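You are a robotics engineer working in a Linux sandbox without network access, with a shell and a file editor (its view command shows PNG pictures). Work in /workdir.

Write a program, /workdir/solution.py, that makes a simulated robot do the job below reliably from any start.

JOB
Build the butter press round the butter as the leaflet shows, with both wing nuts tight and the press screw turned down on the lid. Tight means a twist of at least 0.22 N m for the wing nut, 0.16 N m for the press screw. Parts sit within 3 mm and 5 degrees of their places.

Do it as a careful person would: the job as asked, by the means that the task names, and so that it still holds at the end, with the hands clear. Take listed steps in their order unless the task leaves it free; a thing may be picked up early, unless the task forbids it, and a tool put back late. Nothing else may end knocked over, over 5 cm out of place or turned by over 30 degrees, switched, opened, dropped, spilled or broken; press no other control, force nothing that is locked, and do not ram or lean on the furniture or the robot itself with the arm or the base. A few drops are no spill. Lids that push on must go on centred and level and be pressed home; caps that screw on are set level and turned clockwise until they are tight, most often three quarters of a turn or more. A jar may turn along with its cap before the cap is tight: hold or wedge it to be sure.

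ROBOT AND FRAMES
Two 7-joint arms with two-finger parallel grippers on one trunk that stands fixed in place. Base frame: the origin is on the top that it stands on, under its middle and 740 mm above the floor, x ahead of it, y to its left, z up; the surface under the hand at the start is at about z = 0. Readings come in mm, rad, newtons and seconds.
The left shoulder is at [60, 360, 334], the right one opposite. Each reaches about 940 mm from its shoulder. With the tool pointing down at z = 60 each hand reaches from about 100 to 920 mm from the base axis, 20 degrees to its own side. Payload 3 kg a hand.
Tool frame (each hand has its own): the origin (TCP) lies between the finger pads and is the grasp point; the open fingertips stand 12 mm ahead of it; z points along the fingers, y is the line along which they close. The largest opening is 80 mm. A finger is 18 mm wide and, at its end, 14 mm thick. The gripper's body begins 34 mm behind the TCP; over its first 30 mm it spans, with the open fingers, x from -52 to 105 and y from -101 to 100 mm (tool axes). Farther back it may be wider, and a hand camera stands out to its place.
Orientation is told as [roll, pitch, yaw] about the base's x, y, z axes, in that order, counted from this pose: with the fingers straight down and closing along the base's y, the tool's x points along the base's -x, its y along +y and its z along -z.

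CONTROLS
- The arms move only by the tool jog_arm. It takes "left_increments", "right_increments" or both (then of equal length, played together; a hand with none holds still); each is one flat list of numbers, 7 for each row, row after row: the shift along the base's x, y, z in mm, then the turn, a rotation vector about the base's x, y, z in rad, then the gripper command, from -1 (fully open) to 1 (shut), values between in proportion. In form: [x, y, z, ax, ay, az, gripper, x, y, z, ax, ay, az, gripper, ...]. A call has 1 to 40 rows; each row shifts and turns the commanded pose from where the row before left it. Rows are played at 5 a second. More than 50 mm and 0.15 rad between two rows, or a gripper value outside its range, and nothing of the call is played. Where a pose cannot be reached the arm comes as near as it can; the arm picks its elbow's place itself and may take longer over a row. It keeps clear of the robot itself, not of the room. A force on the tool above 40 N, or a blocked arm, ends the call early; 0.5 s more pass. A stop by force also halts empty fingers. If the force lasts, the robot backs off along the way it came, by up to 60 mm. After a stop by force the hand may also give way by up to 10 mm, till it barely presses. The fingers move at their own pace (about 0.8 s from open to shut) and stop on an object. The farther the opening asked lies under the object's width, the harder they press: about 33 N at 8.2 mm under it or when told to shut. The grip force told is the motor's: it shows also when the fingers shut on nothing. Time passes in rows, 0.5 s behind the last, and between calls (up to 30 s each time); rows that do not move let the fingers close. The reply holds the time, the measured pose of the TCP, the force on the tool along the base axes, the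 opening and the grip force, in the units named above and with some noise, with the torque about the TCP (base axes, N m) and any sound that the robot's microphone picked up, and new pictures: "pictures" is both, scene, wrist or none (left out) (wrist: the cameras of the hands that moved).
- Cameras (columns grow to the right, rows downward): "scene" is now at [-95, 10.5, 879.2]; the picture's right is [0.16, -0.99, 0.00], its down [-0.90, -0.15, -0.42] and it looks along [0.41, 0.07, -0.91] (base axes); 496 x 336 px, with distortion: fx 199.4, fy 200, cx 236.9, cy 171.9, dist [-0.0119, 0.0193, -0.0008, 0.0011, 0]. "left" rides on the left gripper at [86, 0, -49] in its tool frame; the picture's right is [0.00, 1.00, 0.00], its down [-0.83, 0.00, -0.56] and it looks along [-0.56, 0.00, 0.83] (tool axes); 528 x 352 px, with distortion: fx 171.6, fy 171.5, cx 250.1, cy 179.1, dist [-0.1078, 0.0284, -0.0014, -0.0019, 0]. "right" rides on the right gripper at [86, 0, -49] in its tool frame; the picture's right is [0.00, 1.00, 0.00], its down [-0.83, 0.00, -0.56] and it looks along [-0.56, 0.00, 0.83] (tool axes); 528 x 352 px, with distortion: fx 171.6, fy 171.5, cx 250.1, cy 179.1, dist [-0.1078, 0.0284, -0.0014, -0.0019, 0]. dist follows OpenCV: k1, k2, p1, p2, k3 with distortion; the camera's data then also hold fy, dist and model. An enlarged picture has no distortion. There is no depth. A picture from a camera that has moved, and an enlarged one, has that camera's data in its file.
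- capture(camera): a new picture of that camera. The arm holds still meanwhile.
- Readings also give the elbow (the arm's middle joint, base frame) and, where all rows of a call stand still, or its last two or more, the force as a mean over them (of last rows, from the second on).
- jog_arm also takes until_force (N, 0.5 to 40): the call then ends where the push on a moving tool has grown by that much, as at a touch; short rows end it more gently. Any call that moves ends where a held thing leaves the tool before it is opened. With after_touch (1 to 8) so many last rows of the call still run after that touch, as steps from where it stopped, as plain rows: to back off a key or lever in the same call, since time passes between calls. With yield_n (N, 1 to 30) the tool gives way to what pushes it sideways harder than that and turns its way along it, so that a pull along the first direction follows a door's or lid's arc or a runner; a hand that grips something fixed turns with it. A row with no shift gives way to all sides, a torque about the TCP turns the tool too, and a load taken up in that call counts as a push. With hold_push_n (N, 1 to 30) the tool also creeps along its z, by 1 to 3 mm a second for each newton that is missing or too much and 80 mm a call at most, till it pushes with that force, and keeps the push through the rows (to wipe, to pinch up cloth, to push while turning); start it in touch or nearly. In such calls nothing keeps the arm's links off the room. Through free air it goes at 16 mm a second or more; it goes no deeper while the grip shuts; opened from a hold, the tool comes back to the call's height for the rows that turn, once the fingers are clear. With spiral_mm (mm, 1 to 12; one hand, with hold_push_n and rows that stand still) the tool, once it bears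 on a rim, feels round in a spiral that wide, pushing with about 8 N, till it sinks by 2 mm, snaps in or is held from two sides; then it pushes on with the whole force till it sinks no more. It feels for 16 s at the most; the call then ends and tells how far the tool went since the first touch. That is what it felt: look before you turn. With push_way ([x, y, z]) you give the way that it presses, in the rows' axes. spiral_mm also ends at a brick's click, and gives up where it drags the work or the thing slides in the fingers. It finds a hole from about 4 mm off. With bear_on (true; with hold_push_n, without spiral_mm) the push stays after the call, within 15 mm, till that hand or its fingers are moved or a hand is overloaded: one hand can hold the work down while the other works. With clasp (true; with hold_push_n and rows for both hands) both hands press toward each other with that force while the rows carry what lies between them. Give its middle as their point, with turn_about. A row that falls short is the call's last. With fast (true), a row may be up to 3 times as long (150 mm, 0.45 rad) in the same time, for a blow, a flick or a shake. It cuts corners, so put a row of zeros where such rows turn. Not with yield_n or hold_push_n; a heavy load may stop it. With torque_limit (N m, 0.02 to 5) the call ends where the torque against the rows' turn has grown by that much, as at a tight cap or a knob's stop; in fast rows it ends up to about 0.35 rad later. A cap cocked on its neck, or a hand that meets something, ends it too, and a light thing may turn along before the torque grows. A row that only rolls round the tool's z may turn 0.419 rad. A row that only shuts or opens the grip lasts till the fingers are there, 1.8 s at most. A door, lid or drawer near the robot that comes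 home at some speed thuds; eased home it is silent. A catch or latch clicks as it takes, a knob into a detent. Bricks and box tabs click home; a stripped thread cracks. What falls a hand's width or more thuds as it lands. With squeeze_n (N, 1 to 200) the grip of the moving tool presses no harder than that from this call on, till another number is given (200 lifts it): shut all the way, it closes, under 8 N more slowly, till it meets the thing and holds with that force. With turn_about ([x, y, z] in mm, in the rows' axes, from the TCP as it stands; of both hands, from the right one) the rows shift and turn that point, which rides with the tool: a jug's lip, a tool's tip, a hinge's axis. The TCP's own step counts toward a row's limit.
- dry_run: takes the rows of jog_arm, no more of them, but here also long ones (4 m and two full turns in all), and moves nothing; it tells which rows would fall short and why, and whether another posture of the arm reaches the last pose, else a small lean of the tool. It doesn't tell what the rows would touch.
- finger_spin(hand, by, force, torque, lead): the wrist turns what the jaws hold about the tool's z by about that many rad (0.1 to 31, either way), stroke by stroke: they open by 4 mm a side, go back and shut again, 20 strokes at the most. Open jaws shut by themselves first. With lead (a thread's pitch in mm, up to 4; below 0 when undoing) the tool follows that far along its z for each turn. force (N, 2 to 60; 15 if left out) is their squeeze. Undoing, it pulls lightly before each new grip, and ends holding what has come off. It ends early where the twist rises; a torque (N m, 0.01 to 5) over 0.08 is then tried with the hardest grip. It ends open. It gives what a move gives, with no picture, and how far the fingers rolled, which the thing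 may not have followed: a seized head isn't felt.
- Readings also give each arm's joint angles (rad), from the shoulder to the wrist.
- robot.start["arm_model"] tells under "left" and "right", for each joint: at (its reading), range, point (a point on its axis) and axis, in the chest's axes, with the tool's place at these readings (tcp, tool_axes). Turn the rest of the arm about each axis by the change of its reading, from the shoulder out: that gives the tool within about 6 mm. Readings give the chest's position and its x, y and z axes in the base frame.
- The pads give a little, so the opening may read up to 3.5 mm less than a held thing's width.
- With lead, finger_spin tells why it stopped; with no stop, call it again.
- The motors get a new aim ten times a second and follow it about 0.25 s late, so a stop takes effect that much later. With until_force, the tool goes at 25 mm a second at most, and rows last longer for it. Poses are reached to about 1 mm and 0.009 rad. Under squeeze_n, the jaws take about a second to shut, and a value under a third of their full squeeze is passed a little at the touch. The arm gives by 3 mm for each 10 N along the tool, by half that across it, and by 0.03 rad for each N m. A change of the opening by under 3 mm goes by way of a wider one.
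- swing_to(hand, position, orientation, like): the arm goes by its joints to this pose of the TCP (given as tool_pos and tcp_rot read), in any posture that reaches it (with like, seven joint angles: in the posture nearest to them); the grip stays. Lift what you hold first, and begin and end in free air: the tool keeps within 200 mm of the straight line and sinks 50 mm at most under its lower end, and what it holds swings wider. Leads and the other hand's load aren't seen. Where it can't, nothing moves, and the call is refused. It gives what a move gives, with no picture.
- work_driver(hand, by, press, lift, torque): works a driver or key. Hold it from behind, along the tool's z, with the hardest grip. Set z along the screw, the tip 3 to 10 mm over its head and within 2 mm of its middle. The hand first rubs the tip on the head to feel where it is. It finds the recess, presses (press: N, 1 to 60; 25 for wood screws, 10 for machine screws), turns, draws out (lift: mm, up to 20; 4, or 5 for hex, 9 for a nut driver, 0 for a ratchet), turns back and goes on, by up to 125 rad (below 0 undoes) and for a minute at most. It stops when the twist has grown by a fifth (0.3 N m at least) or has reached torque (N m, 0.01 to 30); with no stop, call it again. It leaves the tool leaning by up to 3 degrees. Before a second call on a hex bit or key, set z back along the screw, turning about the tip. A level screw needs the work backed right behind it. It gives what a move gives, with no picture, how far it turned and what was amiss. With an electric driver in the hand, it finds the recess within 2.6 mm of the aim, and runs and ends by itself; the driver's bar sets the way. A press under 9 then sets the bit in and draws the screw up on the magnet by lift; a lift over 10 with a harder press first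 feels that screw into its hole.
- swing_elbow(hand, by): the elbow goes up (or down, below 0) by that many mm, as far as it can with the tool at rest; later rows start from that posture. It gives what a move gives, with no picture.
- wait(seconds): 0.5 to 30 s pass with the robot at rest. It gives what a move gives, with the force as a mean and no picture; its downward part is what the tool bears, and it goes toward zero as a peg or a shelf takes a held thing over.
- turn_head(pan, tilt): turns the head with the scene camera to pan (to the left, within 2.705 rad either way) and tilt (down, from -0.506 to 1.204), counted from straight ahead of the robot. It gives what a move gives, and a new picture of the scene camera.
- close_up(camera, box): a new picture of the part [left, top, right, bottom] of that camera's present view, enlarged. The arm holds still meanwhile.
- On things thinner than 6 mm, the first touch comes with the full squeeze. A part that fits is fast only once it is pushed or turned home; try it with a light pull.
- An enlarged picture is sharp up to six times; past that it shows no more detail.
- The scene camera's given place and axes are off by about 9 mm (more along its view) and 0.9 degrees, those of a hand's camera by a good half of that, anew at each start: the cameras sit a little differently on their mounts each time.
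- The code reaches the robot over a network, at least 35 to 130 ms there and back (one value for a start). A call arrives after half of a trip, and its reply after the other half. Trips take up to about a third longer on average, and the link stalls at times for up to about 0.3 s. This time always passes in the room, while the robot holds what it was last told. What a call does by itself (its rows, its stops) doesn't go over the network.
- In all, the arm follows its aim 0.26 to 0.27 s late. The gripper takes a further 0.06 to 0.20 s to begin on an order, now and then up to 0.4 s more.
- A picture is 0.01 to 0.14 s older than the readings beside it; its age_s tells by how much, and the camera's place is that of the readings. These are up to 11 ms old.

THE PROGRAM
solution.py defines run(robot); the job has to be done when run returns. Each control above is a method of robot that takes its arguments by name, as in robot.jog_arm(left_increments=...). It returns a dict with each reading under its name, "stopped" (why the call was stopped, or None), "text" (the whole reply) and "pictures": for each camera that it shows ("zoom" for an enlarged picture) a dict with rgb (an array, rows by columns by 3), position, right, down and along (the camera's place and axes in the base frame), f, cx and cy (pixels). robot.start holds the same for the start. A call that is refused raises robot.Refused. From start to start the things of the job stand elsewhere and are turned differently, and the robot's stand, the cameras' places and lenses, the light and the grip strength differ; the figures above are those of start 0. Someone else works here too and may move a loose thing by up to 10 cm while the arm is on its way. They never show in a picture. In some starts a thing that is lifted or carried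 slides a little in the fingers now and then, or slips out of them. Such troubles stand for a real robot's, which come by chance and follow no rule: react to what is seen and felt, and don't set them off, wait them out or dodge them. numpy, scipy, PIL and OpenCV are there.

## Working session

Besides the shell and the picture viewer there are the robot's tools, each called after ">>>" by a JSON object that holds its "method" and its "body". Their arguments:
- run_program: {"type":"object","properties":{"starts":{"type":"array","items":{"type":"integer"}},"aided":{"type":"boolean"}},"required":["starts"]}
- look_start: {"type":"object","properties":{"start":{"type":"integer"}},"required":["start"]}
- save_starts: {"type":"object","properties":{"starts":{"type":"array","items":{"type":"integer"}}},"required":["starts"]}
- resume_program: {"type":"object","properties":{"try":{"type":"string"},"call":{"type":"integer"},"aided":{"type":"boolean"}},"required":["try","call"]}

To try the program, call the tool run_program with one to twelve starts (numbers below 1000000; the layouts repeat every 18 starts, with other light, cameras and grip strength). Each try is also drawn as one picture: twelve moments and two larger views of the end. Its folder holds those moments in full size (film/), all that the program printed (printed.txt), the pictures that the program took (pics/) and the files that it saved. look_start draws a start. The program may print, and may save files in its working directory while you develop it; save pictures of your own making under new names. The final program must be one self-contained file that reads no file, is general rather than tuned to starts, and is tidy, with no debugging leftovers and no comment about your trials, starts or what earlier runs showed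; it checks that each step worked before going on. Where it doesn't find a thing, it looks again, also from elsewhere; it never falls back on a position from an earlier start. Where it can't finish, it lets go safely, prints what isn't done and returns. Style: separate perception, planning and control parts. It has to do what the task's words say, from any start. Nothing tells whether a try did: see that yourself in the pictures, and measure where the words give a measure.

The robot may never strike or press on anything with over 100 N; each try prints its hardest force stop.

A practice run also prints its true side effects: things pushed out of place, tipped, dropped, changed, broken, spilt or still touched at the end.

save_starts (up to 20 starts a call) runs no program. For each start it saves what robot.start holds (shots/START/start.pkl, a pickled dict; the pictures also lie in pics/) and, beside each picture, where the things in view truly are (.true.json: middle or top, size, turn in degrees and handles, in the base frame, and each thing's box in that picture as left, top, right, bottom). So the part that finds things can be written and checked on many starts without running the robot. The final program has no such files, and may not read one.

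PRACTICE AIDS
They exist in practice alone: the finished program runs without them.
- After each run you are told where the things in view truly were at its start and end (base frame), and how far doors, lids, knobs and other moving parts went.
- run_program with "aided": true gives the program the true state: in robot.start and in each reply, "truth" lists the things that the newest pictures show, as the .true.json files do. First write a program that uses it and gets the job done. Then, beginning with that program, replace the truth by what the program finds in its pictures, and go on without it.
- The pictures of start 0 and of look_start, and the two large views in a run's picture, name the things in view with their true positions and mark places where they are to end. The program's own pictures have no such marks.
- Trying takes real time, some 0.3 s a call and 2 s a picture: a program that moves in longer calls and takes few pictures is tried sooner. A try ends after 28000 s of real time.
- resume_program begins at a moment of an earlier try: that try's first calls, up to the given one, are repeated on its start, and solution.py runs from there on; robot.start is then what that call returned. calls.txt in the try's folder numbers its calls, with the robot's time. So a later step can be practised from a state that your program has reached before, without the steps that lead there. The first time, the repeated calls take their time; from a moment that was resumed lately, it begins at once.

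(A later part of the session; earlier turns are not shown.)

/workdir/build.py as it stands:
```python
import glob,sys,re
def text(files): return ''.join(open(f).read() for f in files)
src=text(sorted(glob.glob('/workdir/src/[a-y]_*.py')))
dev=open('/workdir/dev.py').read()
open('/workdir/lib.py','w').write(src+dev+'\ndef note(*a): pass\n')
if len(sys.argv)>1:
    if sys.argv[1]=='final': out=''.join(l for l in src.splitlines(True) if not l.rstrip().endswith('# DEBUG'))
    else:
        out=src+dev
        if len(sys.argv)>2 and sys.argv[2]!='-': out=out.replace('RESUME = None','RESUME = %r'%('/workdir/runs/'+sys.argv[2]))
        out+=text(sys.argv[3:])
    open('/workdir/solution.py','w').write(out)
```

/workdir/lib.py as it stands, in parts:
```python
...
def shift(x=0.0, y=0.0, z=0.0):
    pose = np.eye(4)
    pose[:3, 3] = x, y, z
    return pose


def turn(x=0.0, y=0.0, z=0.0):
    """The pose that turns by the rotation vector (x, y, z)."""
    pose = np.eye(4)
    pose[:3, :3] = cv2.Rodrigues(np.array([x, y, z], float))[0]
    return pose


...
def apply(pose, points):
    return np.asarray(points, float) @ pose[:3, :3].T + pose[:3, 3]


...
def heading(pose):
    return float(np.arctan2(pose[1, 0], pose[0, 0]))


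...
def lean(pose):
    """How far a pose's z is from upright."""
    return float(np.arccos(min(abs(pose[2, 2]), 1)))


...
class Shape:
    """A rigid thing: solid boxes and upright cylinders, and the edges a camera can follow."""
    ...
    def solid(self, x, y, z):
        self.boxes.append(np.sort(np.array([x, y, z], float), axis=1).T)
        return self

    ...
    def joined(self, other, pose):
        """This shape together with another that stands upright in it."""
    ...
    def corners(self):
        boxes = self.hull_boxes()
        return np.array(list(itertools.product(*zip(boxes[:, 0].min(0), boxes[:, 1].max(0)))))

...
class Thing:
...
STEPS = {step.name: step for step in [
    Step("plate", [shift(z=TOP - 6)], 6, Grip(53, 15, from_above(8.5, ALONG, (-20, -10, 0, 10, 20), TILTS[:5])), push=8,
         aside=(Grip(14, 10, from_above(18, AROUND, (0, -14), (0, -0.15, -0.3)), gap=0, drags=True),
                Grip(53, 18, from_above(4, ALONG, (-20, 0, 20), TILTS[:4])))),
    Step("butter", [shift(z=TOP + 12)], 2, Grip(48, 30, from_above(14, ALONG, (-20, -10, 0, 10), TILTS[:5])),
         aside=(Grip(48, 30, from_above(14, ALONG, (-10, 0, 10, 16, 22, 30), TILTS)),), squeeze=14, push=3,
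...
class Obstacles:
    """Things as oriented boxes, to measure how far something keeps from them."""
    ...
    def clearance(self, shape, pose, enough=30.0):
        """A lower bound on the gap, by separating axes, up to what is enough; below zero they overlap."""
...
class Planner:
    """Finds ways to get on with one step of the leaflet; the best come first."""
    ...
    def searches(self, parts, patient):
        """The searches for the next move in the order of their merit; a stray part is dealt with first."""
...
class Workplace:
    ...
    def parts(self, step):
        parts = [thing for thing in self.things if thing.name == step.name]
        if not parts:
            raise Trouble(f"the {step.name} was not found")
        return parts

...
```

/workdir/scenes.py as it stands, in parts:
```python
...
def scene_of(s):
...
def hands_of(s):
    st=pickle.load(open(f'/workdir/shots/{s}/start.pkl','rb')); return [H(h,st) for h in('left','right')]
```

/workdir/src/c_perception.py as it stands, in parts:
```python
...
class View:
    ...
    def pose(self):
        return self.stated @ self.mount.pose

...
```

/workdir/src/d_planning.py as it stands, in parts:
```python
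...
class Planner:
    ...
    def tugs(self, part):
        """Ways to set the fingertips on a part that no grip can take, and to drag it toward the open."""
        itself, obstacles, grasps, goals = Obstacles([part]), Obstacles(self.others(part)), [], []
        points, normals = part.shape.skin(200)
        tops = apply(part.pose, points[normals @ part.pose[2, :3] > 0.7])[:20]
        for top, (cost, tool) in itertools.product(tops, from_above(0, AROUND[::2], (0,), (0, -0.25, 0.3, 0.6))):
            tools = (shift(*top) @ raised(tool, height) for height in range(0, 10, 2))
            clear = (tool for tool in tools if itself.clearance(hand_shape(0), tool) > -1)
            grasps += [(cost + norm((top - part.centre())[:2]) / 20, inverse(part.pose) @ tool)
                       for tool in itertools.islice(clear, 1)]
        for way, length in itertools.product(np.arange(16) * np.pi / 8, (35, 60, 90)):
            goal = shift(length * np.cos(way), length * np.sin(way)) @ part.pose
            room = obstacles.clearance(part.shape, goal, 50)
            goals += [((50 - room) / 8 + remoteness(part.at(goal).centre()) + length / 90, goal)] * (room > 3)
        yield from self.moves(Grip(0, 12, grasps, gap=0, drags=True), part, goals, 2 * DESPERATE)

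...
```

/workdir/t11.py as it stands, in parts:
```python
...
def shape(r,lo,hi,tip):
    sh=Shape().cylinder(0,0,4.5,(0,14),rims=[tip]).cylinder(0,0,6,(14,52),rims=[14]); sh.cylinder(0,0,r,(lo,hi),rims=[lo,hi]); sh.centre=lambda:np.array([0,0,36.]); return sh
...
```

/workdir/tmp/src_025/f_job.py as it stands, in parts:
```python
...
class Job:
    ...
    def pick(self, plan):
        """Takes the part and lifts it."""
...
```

```bash
cd /workdir && python build.py >/dev/null && cat > mc.py <<'E'
from scenes import *
import sys
np.set_printoptions(precision=0,suppress=True,linewidth=200)
def staged(s,name):
    scene=scene_of(s); B=scene[0]
    for n,step in STEPS.items():
        if n==name or (name=='crossbar' and n=='butter'): break
        for seat in step.seats:
            part=[t for t in scene if t.name==n][0]; scene.remove(part); B.shape=B.shape.joined(part.shape,seat)
    return scene
FOOT=Thing('foot',Shape().solid((-100,132),(270,450),(0,60)).solid((-100,132),(-450,-270),(0,60)))
def cases(name,count,seed):
    rng=np.random.default_rng(seed)
    while count:
        s=int(rng.integers(18)); scene=staged(s,name); parts=[t for t in scene if t.name==name]; part=parts[rng.integers(len(parts))]
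        for _ in range(20):
            a,d=rng.uniform(0,6.283),rng.uniform(50,100); p=shift(d*np.cos(a),d*np.sin(a))@part.pose@turn(z=rng.normal(0,.1+.3*(name=='nut')))
            if Obstacles([t for t in scene if t is not part]+[FOOT]).clearance(part.shape,p)>3 and apply(p,part.shape.corners())[:,0].min()>20: break
        else: continue
        part.pose=p; count-=1
        yield s,scene,part
def attempt(s,scene,part):
    hands=hands_of(s); step=STEPS[part.name]; t0=time.time(); P=Planner(step,list(step.seats),hands,scene)
    for k,S in enumerate(P.searches([part],True)):
        p=next(iter(S),None)
        if p: return k,p,time.time()-t0
    return -1,None,time.time()-t0
if __name__=='__main__':
    name,count,seed=sys.argv[1],int(sys.argv[2]),int(sys.argv[3]); tally={}
    for s,scene,part in cases(name,count,seed):
        k,p,dt=attempt(s,scene,part); tally[k]=tally.get(k,0)+1
        if k not in (0,1): print(name,s,part.pose[:2,3],round(np.degrees(heading(part.pose))),k,p and (p.hand.side,round(p.cost),round(lean(p.pick),2)),round(dt),flush=True)
    print(name,tally)
E
export OMP_NUM_THREADS=1; (timeout 560 ./py mc.py plate 150 1 > tmp/o1.txt 2>&1 & (timeout 280 ./py mc.py lid 60 1; timeout 280 ./py mc.py nut 100 1) > tmp/o2.txt 2>&1; wait); cat tmp/o1.txt tmp/o2.txt | sed 's/np.float64//g'
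```

```text
plate 9 [204. 369.] -114 4 ('left', 8, 0.6) 2
plate 15 [215. 388.] -63 4 ('left', 8, 0.6) 3
plate {0: 68, 4: 2, 1: 80}
lid {0: 60}
nut 4 [ 171. -265.] -147 4 ('right', 15, 0.75) 4
nut 2 [ 342. -448.] -87 4 ('right', 11, 0.0) 9
nut 3 [ 205. -397.] -69 4 ('right', 14, 0.75) 1
nut 8 [  68. -212.] -74 4 ('right', 10, 0.75) 3
nut 8 [ 203. -394.] -111 4 ('right', 15, 0.85) 2
nut 6 [ 448. -336.] -111 5 ('right', 4, 0.3) 1
nut {0: 54, 1: 40, 4: 5, 5: 1}
```

```bash
cd /workdir && cat > m.py <<'E'
from mc import *
for s,(x,y,a) in [(0,(169,344,-78)),(9,(204,369,-114)),(15,(215,388,-63)),(0,(165,370,-90)),(0,(185,350,-30)),(0,(175,300,-100))]:
    scene=staged(s,'plate'); part=[t for t in scene if t.name=='plate'][0]; part.pose=shift(x,y)@turn(z=np.radians(a))
    k,p,dt=attempt(s,scene,part)
    print(s,x,y,a,k,p and (p.hand.side,round(p.cost),round(lean(p.pick),2),p.pick[:3,3],p.goal[:2,3],round(p.route.room,2)),round(dt),flush=True)
E
./py m.py | sed 's/np.float64//g'; sed -i 's/from_above(0, AROUND\[::2\], (0,), (0, -0.25, 0.3, 0.6))/from_above(0, AROUND[::2], (0,), (0, -0.25, 0.3, 0.6, 0.85, 1.0))/' src/d_planning.py; python build.py;  ./py m.py | sed 's/np.float64//g'
```

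```text
0 169 344 -78 4 ('right', 14, 0.25, array([189., 299.,  32.]), array([211., 302.]), (0.78)) 6
9 204 369 -114 4 ('left', 8, 0.6, array([239., 391.,  34.]), array([227., 314.]), (0.13)) 2
15 215 388 -63 4 ('left', 8, 0.6, array([221., 370.,  34.]), array([215., 298.]), (0.02)) 3
0 165 370 -90 -1 None 1
0 185 350 -30 1 ('right', 13, 0.3, array([197., 343.,  32.]), array([248., 314.]), (0.58)) 1
0 175 300 -100 1 ('right', 11, 0.3, array([189., 298.,  32.]), array([175., 201.]), (0.8)) 1
0 169 344 -78 4 ('left', 12, 0.85, array([189., 299.,  33.]), array([204., 344.]), (0.15)) 6
9 204 369 -114 4 ('left', 8, 0.6, array([239., 391.,  34.]), array([227., 314.]), (0.13)) 2
15 215 388 -63 4 ('left', 6, 0.85, array([193., 385.,  34.]), array([215., 298.]), (0.14)) 3
0 165 370 -90 -1 None 1
0 185 350 -30 1 ('right', 13, 0.3, array([197., 343.,  32.]), array([248., 314.]), (0.58)) 1
0 175 300 -100 1 ('right', 11, 0.3, array([189., 298.,  32.]), array([175., 201.]), (0.8)) 1
```

```bash
cd /workdir && python build.py dev
```

```text
(no output)
```

>>> {"method": "run_program", "body": {"starts": [306,318,319,320,321,322,323,324,325,326,327,328], "aided": true}}

```text
start 306: the program ran to its end; ended at 2832 s after 1588 calls; force stops 0; side effects: none; picture: runs/046_start306/film.png
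truly, at the start (base frame, mm): press board middle [291.0, 64.0, 79.0], turned -100.0 degrees; pattern plate middle [258.0, 298.0, 9.0], turned -82.0 degrees; butter block middle [237.0, 472.0, 24.0], turned -117.0 degrees; long mould side middle [409.0, 325.0, 45.0], turned -100.0 degrees; short mould end middle [471.0, -159.0, 40.0], turned -86.0 degrees; brass clamp middle [357.0, -133.0, 18.0], turned -82.0 degrees; long mould side middle [460.0, 316.0, 45.0], turned -100.0 degrees; short mould end middle [475.0, -218.0, 40.0], turned -86.0 degrees; brass clamp middle [169.0, -180.0, 18.0], turned -121.0 degrees; pressing lid middle [366.0, -233.0, 17.0], turned -74.0 degrees; crossbar middle [463.0, 74.0, 11.0], turned -81.0 degrees; wing nut middle [272.0, -255.0, 11.0], turned -57.0 degrees; wing nut middle [167.0, -255.0, 11.0], turned -70.0 degrees; press screw middle [479.0, -276.0, 44.0], turned -86.0 degrees; holding block middle [475.0, -218.0, 12.0], turned -86.0 degrees; grooved block middle [435.0, 320.0, 9.0], turned -100.0 degrees
truly, at the end (base frame, mm): press board middle [290.0, 65.0, 79.0], turned -100.0 degrees; pattern plate middle [289.0, 65.0, 31.0], turned -100.0 degrees; butter block middle [290.0, 66.0, 60.0], turned -100.0 degrees; long mould side middle [256.0, 71.0, 55.0], turned -100.0 degrees; short mould end middle [281.0, 10.0, 60.0], turned -100.0 degrees; brass clamp middle [302.0, 135.0, 82.0], turned -100.0 degrees; long mould side middle [324.0, 59.0, 55.0], turned 81.0 degrees; short mould end middle [299.0, 121.0, 60.0], turned 80.0 degrees; brass clamp middle [279.0, -4.0, 82.0], turned -100.0 degrees; pressing lid middle [291.0, 65.0, 97.0], turned 81.0 degrees; crossbar middle [290.0, 66.0, 137.0], turned -99.0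 degrees; wing nut middle [272.0, -42.0, 157.0], turned -80.0 degrees; wing nut middle [308.0, 171.0, 157.0], turned -80.0 degrees; press screw middle [487.0, -483.0, 39.0], turned 114.0 degrees
Trouble: the side has shifted in the fingers.
Trouble: the part slipped out of the fingers.
Trouble: the screw was not found.
Trouble: the screw was not found.
Trouble: the screw was not found.
Trouble: the screw was not found.
Trouble: the screw was not found.
FAILED Trouble('the screw was not found')

start 318: the program ran to its end; ended at 1451 s after 741 calls; force stops 0; side effects: none; picture: runs/046_start318/film.png
truly, at the start (base frame, mm): press board middle [271.0, 67.0, 79.0], turned -104.0 degrees; pattern plate middle [215.0, 288.0, 9.0], turned -128.0 degrees; butter block middle [239.0, 474.0, 24.0], turned -73.0 degrees; long mould side middle [413.0, 338.0, 45.0], turned -110.0 degrees; short mould end middle [474.0, -168.0, 40.0], turned -100.0 degrees; brass clamp middle [216.0, -133.0, 18.0], turned -98.0 degrees; long mould side middle [461.0, 320.0, 45.0], turned -110.0 degrees; short mould end middle [464.0, -228.0, 40.0], turned -100.0 degrees; brass clamp middle [183.0, -180.0, 18.0], turned -95.0 degrees; pressing lid middle [319.0, -257.0, 17.0], turned -86.0 degrees; crossbar middle [455.0, 80.0, 11.0], turned -101.0 degrees; wing nut middle [157.0, -242.0, 11.0], turned -96.0 degrees; wing nut middle [340.0, -354.0, 11.0], turned -79.0 degrees; press screw middle [454.0, -285.0, 44.0], turned -100.0 degrees; leaflet middle [638.0, 70.0, 133.0], turned -90.0 degrees; grooved block middle [437.0, 329.0, 9.0], turned -110.0 degrees
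truly, at the end (base frame, mm): press board middle [270.0, 66.0, 79.0], turned -104.0 degrees; long mould side middle [237.0, 75.0, 55.0], turned -104.0 degrees; short mould end middle [284.0, 121.0, 60.0], turned -104.0 degrees; brass clamp middle [287.0, 133.0, 82.0], turned 76.0 degrees; long mould side middle [304.0, 58.0, 55.0], turned 76.0 degrees; short mould end middle [257.0, 12.0, 60.0], turned -104.0 degrees; brass clamp middle [253.0, -2.0, 82.0], turned -105.0 degrees; pressing lid middle [271.0, 66.0, 97.0], turned -104.0 degrees; crossbar middle [270.0, 65.0, 137.0], turned -104.0 degrees; wing nut middle [244.0, -39.0, 157.0], turned -86.0 degrees; wing nut middle [297.0, 170.0, 157.0], turned -45.0 degrees; press screw middle [270.0, 65.0, 150.0], turned -98.0 degrees
Trouble: the clamp has shifted in the fingers.
Trouble: the clamp has shifted in the fingers.
Trouble: the part slipped out of the fingers.

start 319: the program ran to its end; ended at 1163 s after 606 calls; force stops 0; side effects: none; picture: runs/046_start319/film.png
truly, at the start (base frame, mm): press board middle [342.0, 79.0, 79.0], turned -92.0 degrees; pattern plate middle [162.0, 211.0, 9.0], turned -104.0 degrees; butter block middle [275.0, 443.0, 24.0], turned -100.0 degrees; long mould side middle [431.0, 398.0, 45.0], turned -100.0 degrees; short mould end middle [448.0, -178.0, 40.0], turned -88.0 degrees; brass clamp middle [194.0, -95.0, 18.0], turned -93.0 degrees; long mould side middle [483.0, 389.0, 45.0], turned -100.0 degrees; short mould end middle [451.0, -238.0, 40.0], turned -88.0 degrees; brass clamp middle [229.0, -165.0, 18.0], turned -108.0 degrees; pressing lid middle [340.0, -310.0, 17.0], turned -109.0 degrees; crossbar middle [492.0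, 35.0, 11.0], turned -97.0 degrees; wing nut middle [203.0, -238.0, 11.0], turned -88.0 degrees; wing nut middle [260.0, -325.0, 11.0], turned -115.0 degrees; press screw middle [453.0, -296.0, 44.0], turned -88.0 degrees; grooved block middle [457.0, 393.0, 9.0], turned -100.0 degrees; leaflet middle [638.0, 70.0, 133.0], turned -90.0 degrees
truly, at the end (base frame, mm): press board middle [341.0, 79.0, 79.0], turned -92.0 degrees; long mould side middle [306.0, 81.0, 55.0], turned -92.0 degrees; short mould end middle [343.0, 135.0, 60.0], turned -92.0 degrees; brass clamp middle [343.0, 150.0, 82.0], turned -92.0 degrees; long mould side middle [375.0, 78.0, 55.0], turned 88.0 degrees; short mould end middle [338.0, 22.0, 60.0], turned -92.0 degrees; brass clamp middle [338.0, 8.0, 82.0], turned -93.0 degrees; pressing lid middle [341.0, 78.0, 97.0], turned -92.0 degrees; crossbar middle [341.0, 79.0, 137.0], turned -93.0 degrees; wing nut middle [345.0, 187.0, 157.0], turned -70.0 degrees; wing nut middle [336.0, -29.0, 157.0], turned -70.0 degrees; press screw middle [341.0, 79.0, 150.0], turned -86.0 degrees
Trouble: the part slipped out of the fingers.

start 320: the program ran to its end; ended at 1271 s after 640 calls; force stops 0; side effects: none; picture: runs/046_start320/film.png
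truly, at the start (base frame, mm): press board middle [301.0, 50.0, 79.0], turned -71.0 degrees; pattern plate middle [179.0, 279.0, 9.0], turned -115.0 degrees; butter block middle [258.0, 458.0, 24.0], turned -112.0 degrees; long mould side middle [401.0, 424.0, 45.0], turned -102.0 degrees; short mould end middle [463.0, -210.0, 40.0], turned -87.0 degrees; brass clamp middle [298.0, -132.0, 18.0], turned -99.0 degrees; long mould side middle [452.0, 413.0, 45.0], turned -102.0 degrees; short mould end middle [466.0, -270.0, 40.0], turned -87.0 degrees; brass clamp middle [256.0, -190.0, 18.0], turned -86.0 degrees; pressing lid middle [326.0, -280.0, 17.0], turned -90.0 degrees; crossbar middle [470.0, -12.0, 11.0], turned -87.0 degrees; wing nut middle [196.0, -140.0, 11.0], turned -113.0 degrees; wing nut middle [167.0, -223.0, 11.0], turned -54.0 degrees; press screw middle [469.0, -328.0, 44.0], turned -87.0 degrees; leaflet middle [619.0, 70.0, 133.0], turned -87.0 degrees; holding block middle [466.0, -270.0, 12.0], turned -87.0 degrees
truly, at the end (base frame, mm): press board middle [301.0, 49.0, 79.0], turned -71.0 degrees; pattern plate middle [301.0, 50.0, 31.0], turned -71.0 degrees; butter block middle [301.0, 50.0, 60.0], turned 109.0 degrees; long mould side middle [269.0, 38.0, 55.0], turned -71.0 degrees; short mould end middle [319.0, -4.0, 60.0], turned -71.0 degrees; brass clamp middle [279.0, 116.0, 82.0], turned -71.0 degrees; long mould side middle [334.0, 60.0, 55.0], turned 109.0 degrees; short mould end middle [283.0, 103.0, 60.0], turned -71.0 degrees; brass clamp middle [324.0, -17.0, 82.0], turned -71.0 degrees; pressing lid middle [302.0, 50.0, 97.0], turned -71.0 degrees; crossbar middle [302.0, 50.0, 137.0], turned -71.0 degrees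; wing nut middle [336.0, -53.0, 157.0], turned -98.0 degrees; wing nut middle [266.0, 152.0, 157.0], turned -138.0 degrees; press screw middle [302.0, 50.0, 150.0], turned 159.0 degrees
Trouble: the crossbar is not where it was.

start 321: the program ran to its end; ended at 1127 s after 584 calls; force stops 0; side effects: none; picture: runs/046_start321/film.png
truly, at the start (base frame, mm): press board middle [294.0, 45.0, 79.0], turned -88.0 degrees; pattern plate middle [193.0, 299.0, 9.0], turned -68.0 degrees; butter block middle [298.0, 457.0, 24.0], turned -96.0 degrees; long mould side middle [399.0, 377.0, 45.0], turned -87.0 degrees; short mould end middle [472.0, -157.0, 40.0], turned -99.0 degrees; brass clamp middle [339.0, -139.0, 18.0], turned -85.0 degrees; long mould side middle [451.0, 380.0, 45.0], turned -87.0 degrees; short mould end middle [462.0, -216.0, 40.0], turned -99.0 degrees; brass clamp middle [228.0, -186.0, 18.0], turned -102.0 degrees; pressing lid middle [348.0, -255.0, 17.0], turned -96.0 degrees; crossbar middle [457.0, 143.0, 11.0], turned -94.0 degrees; wing nut middle [150.0, -245.0, 11.0], turned -105.0 degrees; wing nut middle [259.0, -333.0, 11.0], turned -82.0 degrees; press screw middle [453.0, -273.0, 44.0], turned -99.0 degrees; holding block middle [462.0, -216.0, 12.0], turned -99.0 degrees; grooved block middle [425.0, 379.0, 9.0], turned -87.0 degrees
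truly, at the end (base frame, mm): press board middle [294.0, 45.0, 79.0], turned -88.0 degrees; long mould side middle [328.0, 47.0, 55.0], turned 92.0 degrees; short mould end middle [292.0, 102.0, 60.0], turned -88.0 degrees; brass clamp middle [292.0, 115.0, 82.0], turned -88.0 degrees; long mould side middle [259.0, 44.0, 55.0], turned -88.0 degrees; short mould end middle [296.0, -11.0, 60.0], turned -88.0 degrees; brass clamp middle [296.0, -24.0, 82.0], turned -88.0 degrees; pressing lid middle [293.0, 46.0, 97.0], turned -88.0 degrees; crossbar middle [294.0, 45.0, 137.0], turned -88.0 degrees; wing nut middle [297.0, -63.0, 157.0], turned -159.0 degrees; wing nut middle [290.0, 153.0, 157.0], turned -67.0 degrees; press screw middle [294.0, 45.0, 150.0], turned -83.0 degrees

start 322: the program ran to its end; ended at 1203 s after 603 calls; force stops 0; side effects: none; picture: runs/046_start322/film.png
truly, at the start (base frame, mm): press board middle [283.0, 49.0, 79.0], turned -65.0 degrees; pattern plate middle [242.0, 287.0, 9.0], turned -100.0 degrees; butter block middle [243.0, 478.0, 24.0], turned -121.0 degrees; long mould side middle [388.0, 319.0, 45.0], turned -94.0 degrees; short mould end middle [469.0, -199.0, 40.0], turned -74.0 degrees; brass clamp middle [263.0, -136.0, 18.0], turned -91.0 degrees; long mould side middle [439.0, 315.0, 45.0], turned -94.0 degrees; short mould end middle [486.0, -257.0, 40.0], turned -74.0 degrees; brass clamp middle [350.0, -188.0, 18.0], turned -87.0 degrees; pressing lid middle [357.0, -318.0, 17.0], turned -114.0 degrees; crossbar middle [456.0, 20.0, 11.0], turned -89.0 degrees; wing nut middle [246.0, -256.0, 11.0], turned -117.0 degrees; wing nut middle [156.0, -231.0, 11.0], turned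 -114.0 degrees; press screw middle [502.0, -312.0, 44.0], turned -74.0 degrees; leaflet middle [617.0, 126.0, 133.0], turned -89.0 degrees; holding block middle [486.0, -257.0, 12.0], turned -74.0 degrees
truly, at the end (base frame, mm): press board middle [282.0, 49.0, 79.0], turned -65.0 degrees; pattern plate middle [283.0, 48.0, 31.0], turned -65.0 degrees; long mould side middle [252.0, 34.0, 55.0], turned -65.0 degrees; short mould end middle [306.0, -2.0, 60.0], turned -65.0 degrees; brass clamp middle [312.0, -15.0, 82.0], turned -65.0 degrees; long mould side middle [314.0, 63.0, 55.0], turned 115.0 degrees; short mould end middle [259.0, 100.0, 60.0], turned 115.0 degrees; brass clamp middle [253.0, 112.0, 82.0], turned -64.0 degrees; pressing lid middle [283.0, 49.0, 97.0], turned -65.0 degrees; crossbar middle [283.0, 49.0, 137.0], turned -64.0 degrees; wing nut middle [328.0, -49.0, 157.0], turned -92.0 degrees; wing nut middle [237.0, 147.0, 157.0], turned -135.0 degrees; press screw middle [283.0, 49.0, 150.0], turned 166.0 degrees
Trouble: the fingers did not get the lid.

start 323: the program ran to its end; ended at 1231 s after 638 calls; force stops 0; side effects: none; picture: runs/046_start323/film.png
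truly, at the start (base frame, mm): press board middle [334.0, 89.0, 79.0], turned -90.0 degrees; pattern plate middle [194.0, 291.0, 9.0], turned -67.0 degrees; butter block middle [263.0, 479.0, 24.0], turned -113.0 degrees; long mould side middle [392.0, 342.0, 45.0], turned -85.0 degrees; short mould end middle [443.0, -121.0, 40.0], turned -73.0 degrees; brass clamp middle [193.0, -40.0, 18.0], turned -76.0 degrees; long mould side middle [444.0, 347.0, 45.0], turned -85.0 degrees; short mould end middle [460.0, -179.0, 40.0], turned -73.0 degrees; brass clamp middle [184.0, -178.0, 18.0], turned -121.0 degrees; pressing lid middle [323.0, -275.0, 17.0], turned -95.0 degrees; crossbar middle [442.0, 110.0, 11.0], turned -90.0 degrees; wing nut middle [188.0, -257.0, 11.0], turned -116.0 degrees; wing nut middle [222.0, -329.0, 11.0], turned -90.0 degrees; press screw middle [477.0, -234.0, 44.0], turned -73.0 degrees; grooved block middle [418.0, 345.0, 9.0], turned -85.0 degrees; holding block middle [460.0, -179.0, 12.0], turned -73.0 degrees
truly, at the end (base frame, mm): press board middle [333.0, 89.0, 79.0], turned -90.0 degrees; long mould side middle [368.0, 88.0, 55.0], turned 90.0 degrees; short mould end middle [333.0, 32.0, 60.0], turned -90.0 degrees; brass clamp middle [334.0, 159.0, 82.0], turned -91.0 degrees; long mould side middle [299.0, 89.0, 55.0], turned -90.0 degrees; short mould end middle [333.0, 146.0, 60.0], turned -91.0 degrees; brass clamp middle [333.0, 19.0, 82.0], turned -91.0 degrees; pressing lid middle [333.0, 90.0, 97.0], turned -91.0 degrees; crossbar middle [333.0, 89.0, 137.0], turned 90.0 degrees; wing nut middle [333.0, -19.0, 157.0], turned -67.0 degrees; wing nut middle [334.0, 197.0, 157.0], turned -164.0 degrees; press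 screw middle [333.0, 89.0, 150.0], turned -90.0 degrees
Trouble: the clamp is not seen in its place.

start 324: the program ran to its end; ended at 1159 s after 597 calls; force stops 0; side effects: none; picture: runs/046_start324/film.png
truly, at the start (base frame, mm): press board middle [291.0, 64.0, 79.0], turned -100.0 degrees; pattern plate middle [258.0, 298.0, 9.0], turned -82.0 degrees; butter block middle [237.0, 472.0, 24.0], turned -117.0 degrees; long mould side middle [409.0, 325.0, 45.0], turned -100.0 degrees; short mould end middle [471.0, -159.0, 40.0], turned -86.0 degrees; brass clamp middle [357.0, -133.0, 18.0], turned -82.0 degrees; long mould side middle [460.0, 316.0, 45.0], turned -100.0 degrees; short mould end middle [475.0, -218.0, 40.0], turned -86.0 degrees; brass clamp middle [169.0, -180.0, 18.0], turned -121.0 degrees; pressing lid middle [366.0, -233.0, 17.0], turned -74.0 degrees; crossbar middle [463.0, 74.0, 11.0], turned -81.0 degrees; wing nut middle [272.0, -255.0, 11.0], turned -57.0 degrees; wing nut middle [167.0, -255.0, 11.0], turned -70.0 degrees; press screw middle [479.0, -276.0, 44.0], turned -86.0 degrees; holding block middle [475.0, -218.0, 12.0], turned -86.0 degrees; leaflet middle [621.0, 122.0, 133.0], turned -87.0 degrees
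truly, at the end (base frame, mm): press board middle [290.0, 63.0, 79.0], turned -100.0 degrees; long mould side middle [256.0, 69.0, 55.0], turned -100.0 degrees; short mould end middle [281.0, 7.0, 60.0], turned -100.0 degrees; brass clamp middle [278.0, -7.0, 82.0], turned -101.0 degrees; long mould side middle [324.0, 57.0, 55.0], turned 80.0 degrees; short mould end middle [300.0, 118.0, 60.0], turned 80.0 degrees; brass clamp middle [302.0, 133.0, 82.0], turned -101.0 degrees; pressing lid middle [291.0, 63.0, 97.0], turned 80.0 degrees; crossbar middle [290.0, 63.0, 137.0], turned -100.0 degrees; wing nut middle [272.0, -43.0, 157.0], turned -79.0 degrees; wing nut middle [309.0, 170.0, 157.0], turned -82.0 degrees; press screw middle [290.0, 63.0, 150.0], turned -86.0 degrees

start 325: the program ran to its end; ended at 1093 s after 560 calls; force stops 0; side effects: none; picture: runs/046_start325/film.png
truly, at the start (base frame, mm): press board middle [292.0, 46.0, 79.0], turned -82.0 degrees; pattern plate middle [327.0, 257.0, 9.0], turned -110.0 degrees; butter block middle [295.0, 459.0, 24.0], turned -84.0 degrees; long mould side middle [419.0, 395.0, 45.0], turned -95.0 degrees; short mould end middle [444.0, -122.0, 40.0], turned -80.0 degrees; brass clamp middle [280.0, -141.0, 18.0], turned -92.0 degrees; long mould side middle [471.0, 391.0, 45.0], turned -95.0 degrees; short mould end middle [454.0, -181.0, 40.0], turned -80.0 degrees; brass clamp middle [234.0, -178.0, 18.0], turned -98.0 degrees; pressing lid middle [346.0, -229.0, 17.0], turned -85.0 degrees; crossbar middle [496.0, 72.0, 11.0], turned -90.0 degrees; wing nut middle [148.0, -194.0, 11.0], turned -110.0 degrees; wing nut middle [366.0, -328.0, 11.0], turned -74.0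 degrees; press screw middle [464.0, -239.0, 44.0], turned -80.0 degrees; holding block middle [454.0, -181.0, 12.0], turned -80.0 degrees; leaflet middle [638.0, 70.0, 133.0], turned -90.0 degrees
truly, at the end (base frame, mm): press board middle [292.0, 45.0, 79.0], turned -82.0 degrees; long mould side middle [258.0, 41.0, 55.0], turned -83.0 degrees; short mould end middle [286.0, 101.0, 60.0], turned -83.0 degrees; brass clamp middle [283.0, 115.0, 82.0], turned 97.0 degrees; long mould side middle [327.0, 50.0, 55.0], turned 97.0 degrees; short mould end middle [299.0, -11.0, 60.0], turned -83.0 degrees; brass clamp middle [302.0, -24.0, 82.0], turned -83.0 degrees; pressing lid middle [293.0, 45.0, 97.0], turned -83.0 degrees; crossbar middle [293.0, 45.0, 137.0], turned -83.0 degrees; wing nut middle [278.0, 152.0, 157.0], turned -109.0 degrees; wing nut middle [307.0, -62.0, 157.0], turned -63.0 degrees; press screw middle [293.0, 45.0, 150.0], turned -78.0 degrees
Trouble: the crossbar is not where it was.

start 326: the program ran to its end; ended at 1138 s after 594 calls; force stops 0; side effects: none; picture: runs/046_start326/film.png
truly, at the start (base frame, mm): press board middle [278.0, 52.0, 79.0], turned -89.0 degrees; pattern plate middle [270.0, 290.0, 9.0], turned -98.0 degrees; butter block middle [241.0, 462.0, 24.0], turned -66.0 degrees; long mould side middle [415.0, 376.0, 45.0], turned -99.0 degrees; short mould end middle [470.0, -197.0, 40.0], turned -65.0 degrees; brass clamp middle [345.0, -125.0, 18.0], turned -82.0 degrees; long mould side middle [466.0, 368.0, 45.0], turned -99.0 degrees; short mould end middle [495.0, -252.0, 40.0], turned -65.0 degrees; brass clamp middle [185.0, -158.0, 18.0], turned -64.0 degrees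; pressing lid middle [353.0, -243.0, 17.0], turned -97.0 degrees; crossbar middle [432.0, 101.0, 11.0], turned -68.0 degrees; wing nut middle [186.0, -235.0, 11.0], turned -86.0 degrees; wing nut middle [328.0, -360.0, 11.0], turned -83.0 degrees; press screw middle [519.0, -305.0, 44.0], turned -65.0 degrees; leaflet middle [638.0, 70.0, 133.0], turned -90.0 degrees; grooved block middle [440.0, 372.0, 9.0], turned -99.0 degrees
truly, at the end (base frame, mm): press board middle [278.0, 52.0, 79.0], turned -89.0 degrees; pattern plate middle [278.0, 52.0, 31.0], turned -89.0 degrees; butter block middle [278.0, 52.0, 60.0], turned -89.0 degrees; long mould side middle [244.0, 52.0, 55.0], turned -89.0 degrees; short mould end middle [278.0, -5.0, 60.0], turned -90.0 degrees; brass clamp middle [278.0, 122.0, 82.0], turned -89.0 degrees; long mould side middle [313.0, 52.0, 55.0], turned 90.0 degrees; short mould end middle [278.0, 108.0, 60.0], turned 91.0 degrees; brass clamp middle [279.0, -19.0, 82.0], turned -88.0 degrees; pressing lid middle [279.0, 52.0, 97.0], turned -90.0 degrees; crossbar middle [279.0, 52.0, 137.0], turned -89.0 degrees; wing nut middle [279.0, -56.0, 157.0], turned -69.0 degrees; wing nut middle [277.0, 160.0, 157.0], turned -71.0 degrees; press screw middle [279.0, 52.0, 150.0], turned -40.0 degrees
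Trouble: the hand met something on its way.

start 327: the program ran to its end; ended at 1144 s after 600 calls; force stops 0; side effects: none; picture: runs/046_start327/film.png
truly, at the start (base frame, mm): press board middle [322.0, 84.0, 79.0], turned -92.0 degrees; pattern plate middle [196.0, 185.0, 9.0], turned -91.0 degrees; butter block middle [276.0, 466.0, 24.0], turned -86.0 degrees; long mould side middle [417.0, 386.0, 45.0], turned -111.0 degrees; short mould end middle [450.0, -156.0, 40.0], turned -92.0 degrees; brass clamp middle [179.0, -101.0, 18.0], turned -78.0 degrees; long mould side middle [465.0, 367.0, 45.0], turned -111.0 degrees; short mould end middle [448.0, -216.0, 40.0], turned -92.0 degrees; brass clamp middle [188.0, -186.0, 18.0], turned -55.0 degrees; pressing lid middle [329.0, -291.0, 17.0], turned -104.0 degrees; crossbar middle [493.0, 60.0, 11.0], turned -91.0 degrees; wing nut middle [196.0, -260.0, 11.0], turned -119.0 degrees; wing nut middle [249.0, -316.0, 11.0], turned -79.0 degrees; press screw middle [447.0, -274.0, 44.0], turned -92.0 degrees; leaflet middle [629.0, 13.0, 133.0], turned -89.0 degrees; holding block middle [448.0, -216.0, 12.0], turned -92.0 degrees
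truly, at the end (base frame, mm): press board middle [323.0, 84.0, 79.0], turned -92.0 degrees; long mould side middle [289.0, 85.0, 55.0], turned -92.0 degrees; short mould end middle [321.0, 28.0, 60.0], turned -92.0 degrees; brass clamp middle [326.0, 155.0, 82.0], turned -92.0 degrees; long mould side middle [357.0, 83.0, 55.0], turned 88.0 degrees; short mould end middle [325.0, 140.0, 60.0], turned -92.0 degrees; brass clamp middle [320.0, 14.0, 82.0], turned -92.0 degrees; pressing lid middle [323.0, 85.0, 97.0], turned -93.0 degrees; crossbar middle [324.0, 85.0, 137.0], turned -92.0 degrees; wing nut middle [327.0, 192.0, 157.0], turned -135.0 degrees; wing nut middle [319.0, -24.0, 157.0], turned -71.0 degrees; press screw middle [324.0, 85.0, 150.0], turned -92.0 degrees
Trouble: the lid is not where it was.

start 328: the program ran to its end; ended at 1165 s after 611 calls; force stops 0; side effects: none; picture: runs/046_start328/film.png
truly, at the start (base frame, mm): press board middle [317.0, 53.0, 79.0], turned -104.0 degrees; pattern plate middle [203.0, 275.0, 9.0], turned -60.0 degrees; butter block middle [276.0, 444.0, 24.0], turned -110.0 degrees; long mould side middle [429.0, 356.0, 45.0], turned -107.0 degrees; short mould end middle [480.0, -132.0, 40.0], turned -91.0 degrees; brass clamp middle [359.0, -124.0, 18.0], turned -102.0 degrees; long mould side middle [479.0, 342.0, 45.0], turned -107.0 degrees; short mould end middle [479.0, -192.0, 40.0], turned -91.0 degrees; brass clamp middle [209.0, -150.0, 18.0], turned -75.0 degrees; pressing lid middle [332.0, -251.0, 17.0], turned -92.0 degrees; crossbar middle [469.0, 56.0, 11.0], turned -82.0 degrees; wing nut middle [229.0, -249.0, 11.0], turned -112.0 degrees; wing nut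 middle [181.0, -220.0, 11.0], turned -116.0 degrees; press screw middle [479.0, -250.0, 44.0], turned -91.0 degrees; leaflet middle [638.0, 70.0, 133.0], turned -90.0 degrees; grooved block middle [454.0, 349.0, 9.0], turned -107.0 degrees
truly, at the end (base frame, mm): press board middle [318.0, 53.0, 79.0], turned -104.0 degrees; long mould side middle [284.0, 62.0, 55.0], turned -104.0 degrees; short mould end middle [304.0, -1.0, 60.0], turned -105.0 degrees; brass clamp middle [336.0, 122.0, 82.0], turned -105.0 degrees; long mould side middle [351.0, 45.0, 55.0], turned 76.0 degrees; short mould end middle [332.0, 109.0, 60.0], turned 75.0 degrees; brass clamp middle [300.0, -14.0, 82.0], turned -105.0 degrees; pressing lid middle [318.0, 54.0, 97.0], turned -104.0 degrees; crossbar middle [318.0, 54.0, 137.0], turned -104.0 degrees; wing nut middle [291.0, -51.0, 157.0], turned -83.0 degrees; wing nut middle [344.0, 158.0, 157.0], turned -84.0 degrees; press screw middle [318.0, 54.0, 150.0], turned -95.0 degrees
Trouble: the clamp has shifted in the fingers.
```

```bash
cd /workdir; ls runs | tail -13 | tr '\n' ' '; diff -rq src tmp/src_1750; ./lg 046_start306 0 99999 190 'turn|creep|dry|detect|found|calibr|refine' | grep -n "screw\|TROUBLE\|plate" | cut -c1-200 | head -50
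```

```text
045_start317 046_start306 046_start318 046_start319 046_start320 046_start321 046_start322 046_start323 046_start324 046_start325 046_start326 046_start327 046_start328 Files src/d_planning.py and tmp/src_1750/d_planning.py differ
1:  42   86.4 plan plate right drag 2.27 [0 0 30.0] 0 0.89 [271.0 288.3] 
2:  44   90.5 close look 0.78 [3.4 0.92] <plate [256.4 298.2 0] 98.1 err [-1.62 0.21 0] 0.1 t0> v44
4:  52  101.8 close look 0.77 [2.27 -0.12] <plate [272.1 289.6 0] 114.2 err [-0.87 -0.37 0] 0.2 t0> v52
5:  55  107.8   no plate right 5.8 [0 0 22.8] 0.30 0.55
6:  57  108.9 plan plate right fit 6.0 [10.0 0 21.8] 0.15 0.80 [290.4 64.5] 
7:  59  112.5 close look 0.88 [0.06 0.53] <plate [272.2 290.2 0] 114.1 err [-0.81 0.16 0] 0.1 t0> v59
10:  65  123.9   held 0.57 0.83 [-0.78 0.18 1.78](0 -65 -1) <plate [290.3 63.1 36.3] 80.5 err [-0.71 0.07 1.28] -0.5 t3> <plate [290.9 64.6 34.8] 80.8 err [-0.22 1.03 -0.22] -0.2 t3>
11:  65  123.9 sight 0.83 [-0.17 0.85] [-0.78 0.18 1.78](0 -65 -1) v65 <plate [290.9 64.6 34.8] 80.8 err [-0.22 1.03 -0.22] -0.2 t3>
13:  72  132.0 verify 0.74 [0.14 0.26 0.59] v72 <plate [290.4 65.2 22.6] 80.3 err [-0.59 0.08 0.59] 0.3 t0>
42: 150  286.7 TROUBLE the side has shifted in the fingers [[326.2 58.3 167.8] [417.7 -212.6 324.6]]
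145: 592 1106.5 plan screw right fit -0.73 [0 0 65.0] 0 0.38 [289.1 65.4] 
146: 594 1108.9 close look 0.46 [-0.41 -0.27] <screw [478.2 -276.2 8.0] -85.9 err [-0.78 -0.16 -1.25] 0.1 t0> v594
150: 599 1117.7 TROUBLE the part slipped out of the fingers [[475.5 -271.1 243.3]]
151: 627 1169.2 locate -0.03 0.17 <screw [604.4 -512.1 13.7] -15.6 err [105.3 2.76 -18.4] 50.4 t180> [0.95 -0.26 0.20] v621 v624 v627
152: 636 1180.4 locate -0.10 0.17 <screw [71.4 -611.2 79.9] -85.2 err [-389.9 -119.0 19.5] -19.2 t180> [-0.31 -0.72 -0.62] v630 v633 v636
153: 646 1199.2 locate -0.05 0.02 <screw [477.6 -270.8 180.2] 94.1 err [-9.9 212.1 175.9] -19.9 t180> [0 -0.01 1] v640 v643 v646
154: 670 1239.6 locate -0.07 0.13 <screw [474.2 -268.0 182.3] 94.0 err [-15.3 218.0 177.8] -20.0 t180> [-0.09 -0.07 0.99] v664 v667 v670
155: 679 1253.3 locate 0.02 0.28 <screw [460.9 -495.7 73.1] 72.1 err [-40.6 -17.0 2.84] -41.9 t180> [-0.26 -0.35 -0.90] v673 v676 v679
156: 689 1268.5 locate -0.02 0.17 <screw [30.0 -441.1 33.1] -32.7 err [-457.8 39.5 28.7] 33.3 t180> [-0.02 0.07 1] v683 v686 v689
157: 698 1282.4 locate -0.04 0.21 <screw [89.3 -576.7 76.4] -122.2 err [-383.0 -87.4 6.5] -56.2 t180> [-0.39 -0.24 -0.89] v692 v695 v698
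158: 708 1302.8 locate -0.07 0 <screw [477.0 -270.9 180.0] 94.1 err [-10.2 212.0 175.8] -19.9 t180> [0 -0.01 1] v702 v705 v708
159: 732 1343.9 locate -0.05 0.14 <screw [604.0 -498.9 23.9] 46.2 err [90.5 6.7 -14.5] -67.8 t180> [0.96 -0.27 0.02] v726 v729 v732
160: 741 1357.3 locate -0.04 0.13 <screw [281.1 -695.8 30.8] 57.0 err [-224.4 -212.6 21.3] -57.0 t180> [0.32 -0.43 0.85] v735 v738 v741
161: 751 1377.2 locate -0.05 0.01 <screw [477.0 -270.8 180.0] 94.1 err [-10.2 212.1 175.7] -19.9 t180> [0 -0.01 1] v745 v748 v751
162: 775 1421.1 locate -0.10 0.01 <screw [477.7 -271.7 179.8] 94.1 err [-9.9 211.6 175.5] -19.9 t180> [-0.01 -0.02 1] v769 v772 v775
163: 784 1436.1 locate -0.06 0.12 <screw [270.6 -698.0 13.9] -32.0 err [-237.2 -208.0 1.83] 34.0 t180> [0.62 0.11 0.78] v778 v781 v784
164: 794 1455.7 locate -0.07 0 <screw [477.0 -270.9 180.0] 94.1 err [-10.2 212.0 175.8] -19.9 t180> [0 -0.01 1] v788 v791 v794
165: 818 1494.9 locate -0.03 0.13 <screw [591.3 -520.1 12.6] 3.6 err [98.3 -3.8 -18.5] 69.6 t180> [0.44 -0.87 0.23] v812 v815 v818
166: 827 1507.5 locate -0.06 0.12 <screw [278.7 -701.2 19.0] 38.4 err [-232.5 -209.6 3.4] -75.6 t180> [0.50 -0.54 0.67] v821 v824 v827
167: 836 1519.3 locate -0.09 0.18 <screw [73.4 -612.0 74.2] -79.5 err [-387.9 -118.0 14.4] -13.5 t180> [-0.28 -0.75 -0.60] v830 v833 v836
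168: 846 1538.8 locate -0.04 0 <screw [477.0 -270.9 180.0] 94.1 err [-10.2 212.0 175.8] -19.9 t180> [0 -0.01 1] v840 v843 v846
169: 870 1582.4 locate -0.07 0.14 <screw [474.9 -269.6 182.1] 93.9 err [-15.2 217.1 177.5] -20.1 t180> [-0.11 -0.08 0.99] v864 v867 v870
170: 879 1595.9 locate 0.01 0.26 <screw [461.3 -482.2 76.7] 162.4 err [-36.8 -2.21 5.0] 48.4 t180> [0.28 -0.17 -0.94] v873 v876 v879
171: 889 1610.2 locate 0.02 0.23 <screw [31.0 -440.7 35.4] -32.2 err [-462.3 40.2 30.5] 33.8 t180> [0.12 0.15 0.98] v883 v886 v889
172: 899 1630.8 locate -0.06 0 <screw [477.0 -270.9 180.0] 94.1 err [-10.2 212.0 175.8] -19.9 t180> [0 -0.01 1] v893 v896 v899
173: 923 1673.5 locate -0.05 0.09 <screw [557.4 -441.7 11.9] -146.8 err [70.7 32.4 6.5] -80.8 t180> [-0.14 -0.22 0.97] v917 v920 v923
174: 932 1686.4 locate -0.03 0.11 <screw [201.1 -687.9 34.0] -141.8 err [-264.2 -208.6 21.9] -75.8 t180> [0.48 -0.41 0.77] v926 v929 v932
175: 942 1706.2 locate -0.05 0.02 <screw [477.0 -270.8 180.0] 94.1 err [-10.2 212.1 175.7] -19.9 t180> [0 -0.01 1] v936 v939 v942
176: 966 1750.6 locate -0.10 0.01 <screw [476.3 -270.4 180.0] 94.1 err [-10.7 212.4 175.8] -19.9 t180> [0.01 0 1] v960 v963 v966
177: 975 1765.1 locate -0.07 0.12 <screw [279.7 -699.0 24.8] 71.7 err [-232.1 -208.1 8.9] -42.3 t180> [0.01 -0.75 0.66] v969 v972 v975
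178: 985 1784.3 locate -0.07 0 <screw [477.0 -270.9 180.0] 94.1 err [-10.2 212.0 175.8] -19.9 t180> [0 -0.01 1] v979 v982 v985
179:1009 1827.6 locate -0.02 0.19 <screw [589.2 -515.3 5.6] -70.5 err [97.2 0.04 -21.7] -4.5 t180> [0.94 -0.06 0.34] v1003 v1006 v1009
180:1018 1838.8 locate -0.10 0.17 <screw [69.7 -614.8 75.4] -82.5 err [-390.9 -120.4 16.9] -16.5 t180> [-0.37 -0.74 -0.56] v1012 v1015 v1018
181:1028 1856.0 locate -0.05 0.15 <screw [207.0 -665.9 116.1] -50.0 err [-266.9 -194.4 47.1] 16.0 t180> [0.50 -0.07 -0.86] v1022 v1025 v1028
182:1038 1875.3 locate -0.04 0 <screw [477.0 -270.9 180.0] 94.1 err [-10.2 212.0 175.8] -19.9 t180> [0 -0.01 1] v1032 v1035 v1038
183:1062 1917.7 locate -0.07 0.14 <screw [474.5 -267.4 182.7] 94.0 err [-14.4 218.3 178.3] -20.0 t180> [-0.08 -0.05 1] v1056 v1059 v1062
184:1071 1931.4 locate 0.04 0.30 <screw [466.8 -507.2 91.1] 63.0 err [-33.2 -28.0 20.1] -51.0 t180> [-0.28 -0.27 -0.92] v1065 v1068 v1071
185:1081 1948.2 locate 0.02 0.25 <screw [24.2 -451.5 120.8] 142.4 err [-465.3 34.3 47.3] 28.4 t180> [0.11 0.02 -0.99] v1075 v1078 v1081
186:1091 1969.4 locate -0.07 0 <screw [477.0 -270.9 180.0] 94.1 err [-10.2 212.0 175.8] -19.9 t180> [0 -0.01 1] v1085 v1088 v1091
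187:1115 2009.9 locate -0.05 0.15 <screw [597.2 -421.6 57.1] -6.4 err [84.4 49.6 -1.96] 59.6 t180> [-0.77 0.27 -0.58] v1109 v1112 v1115
```

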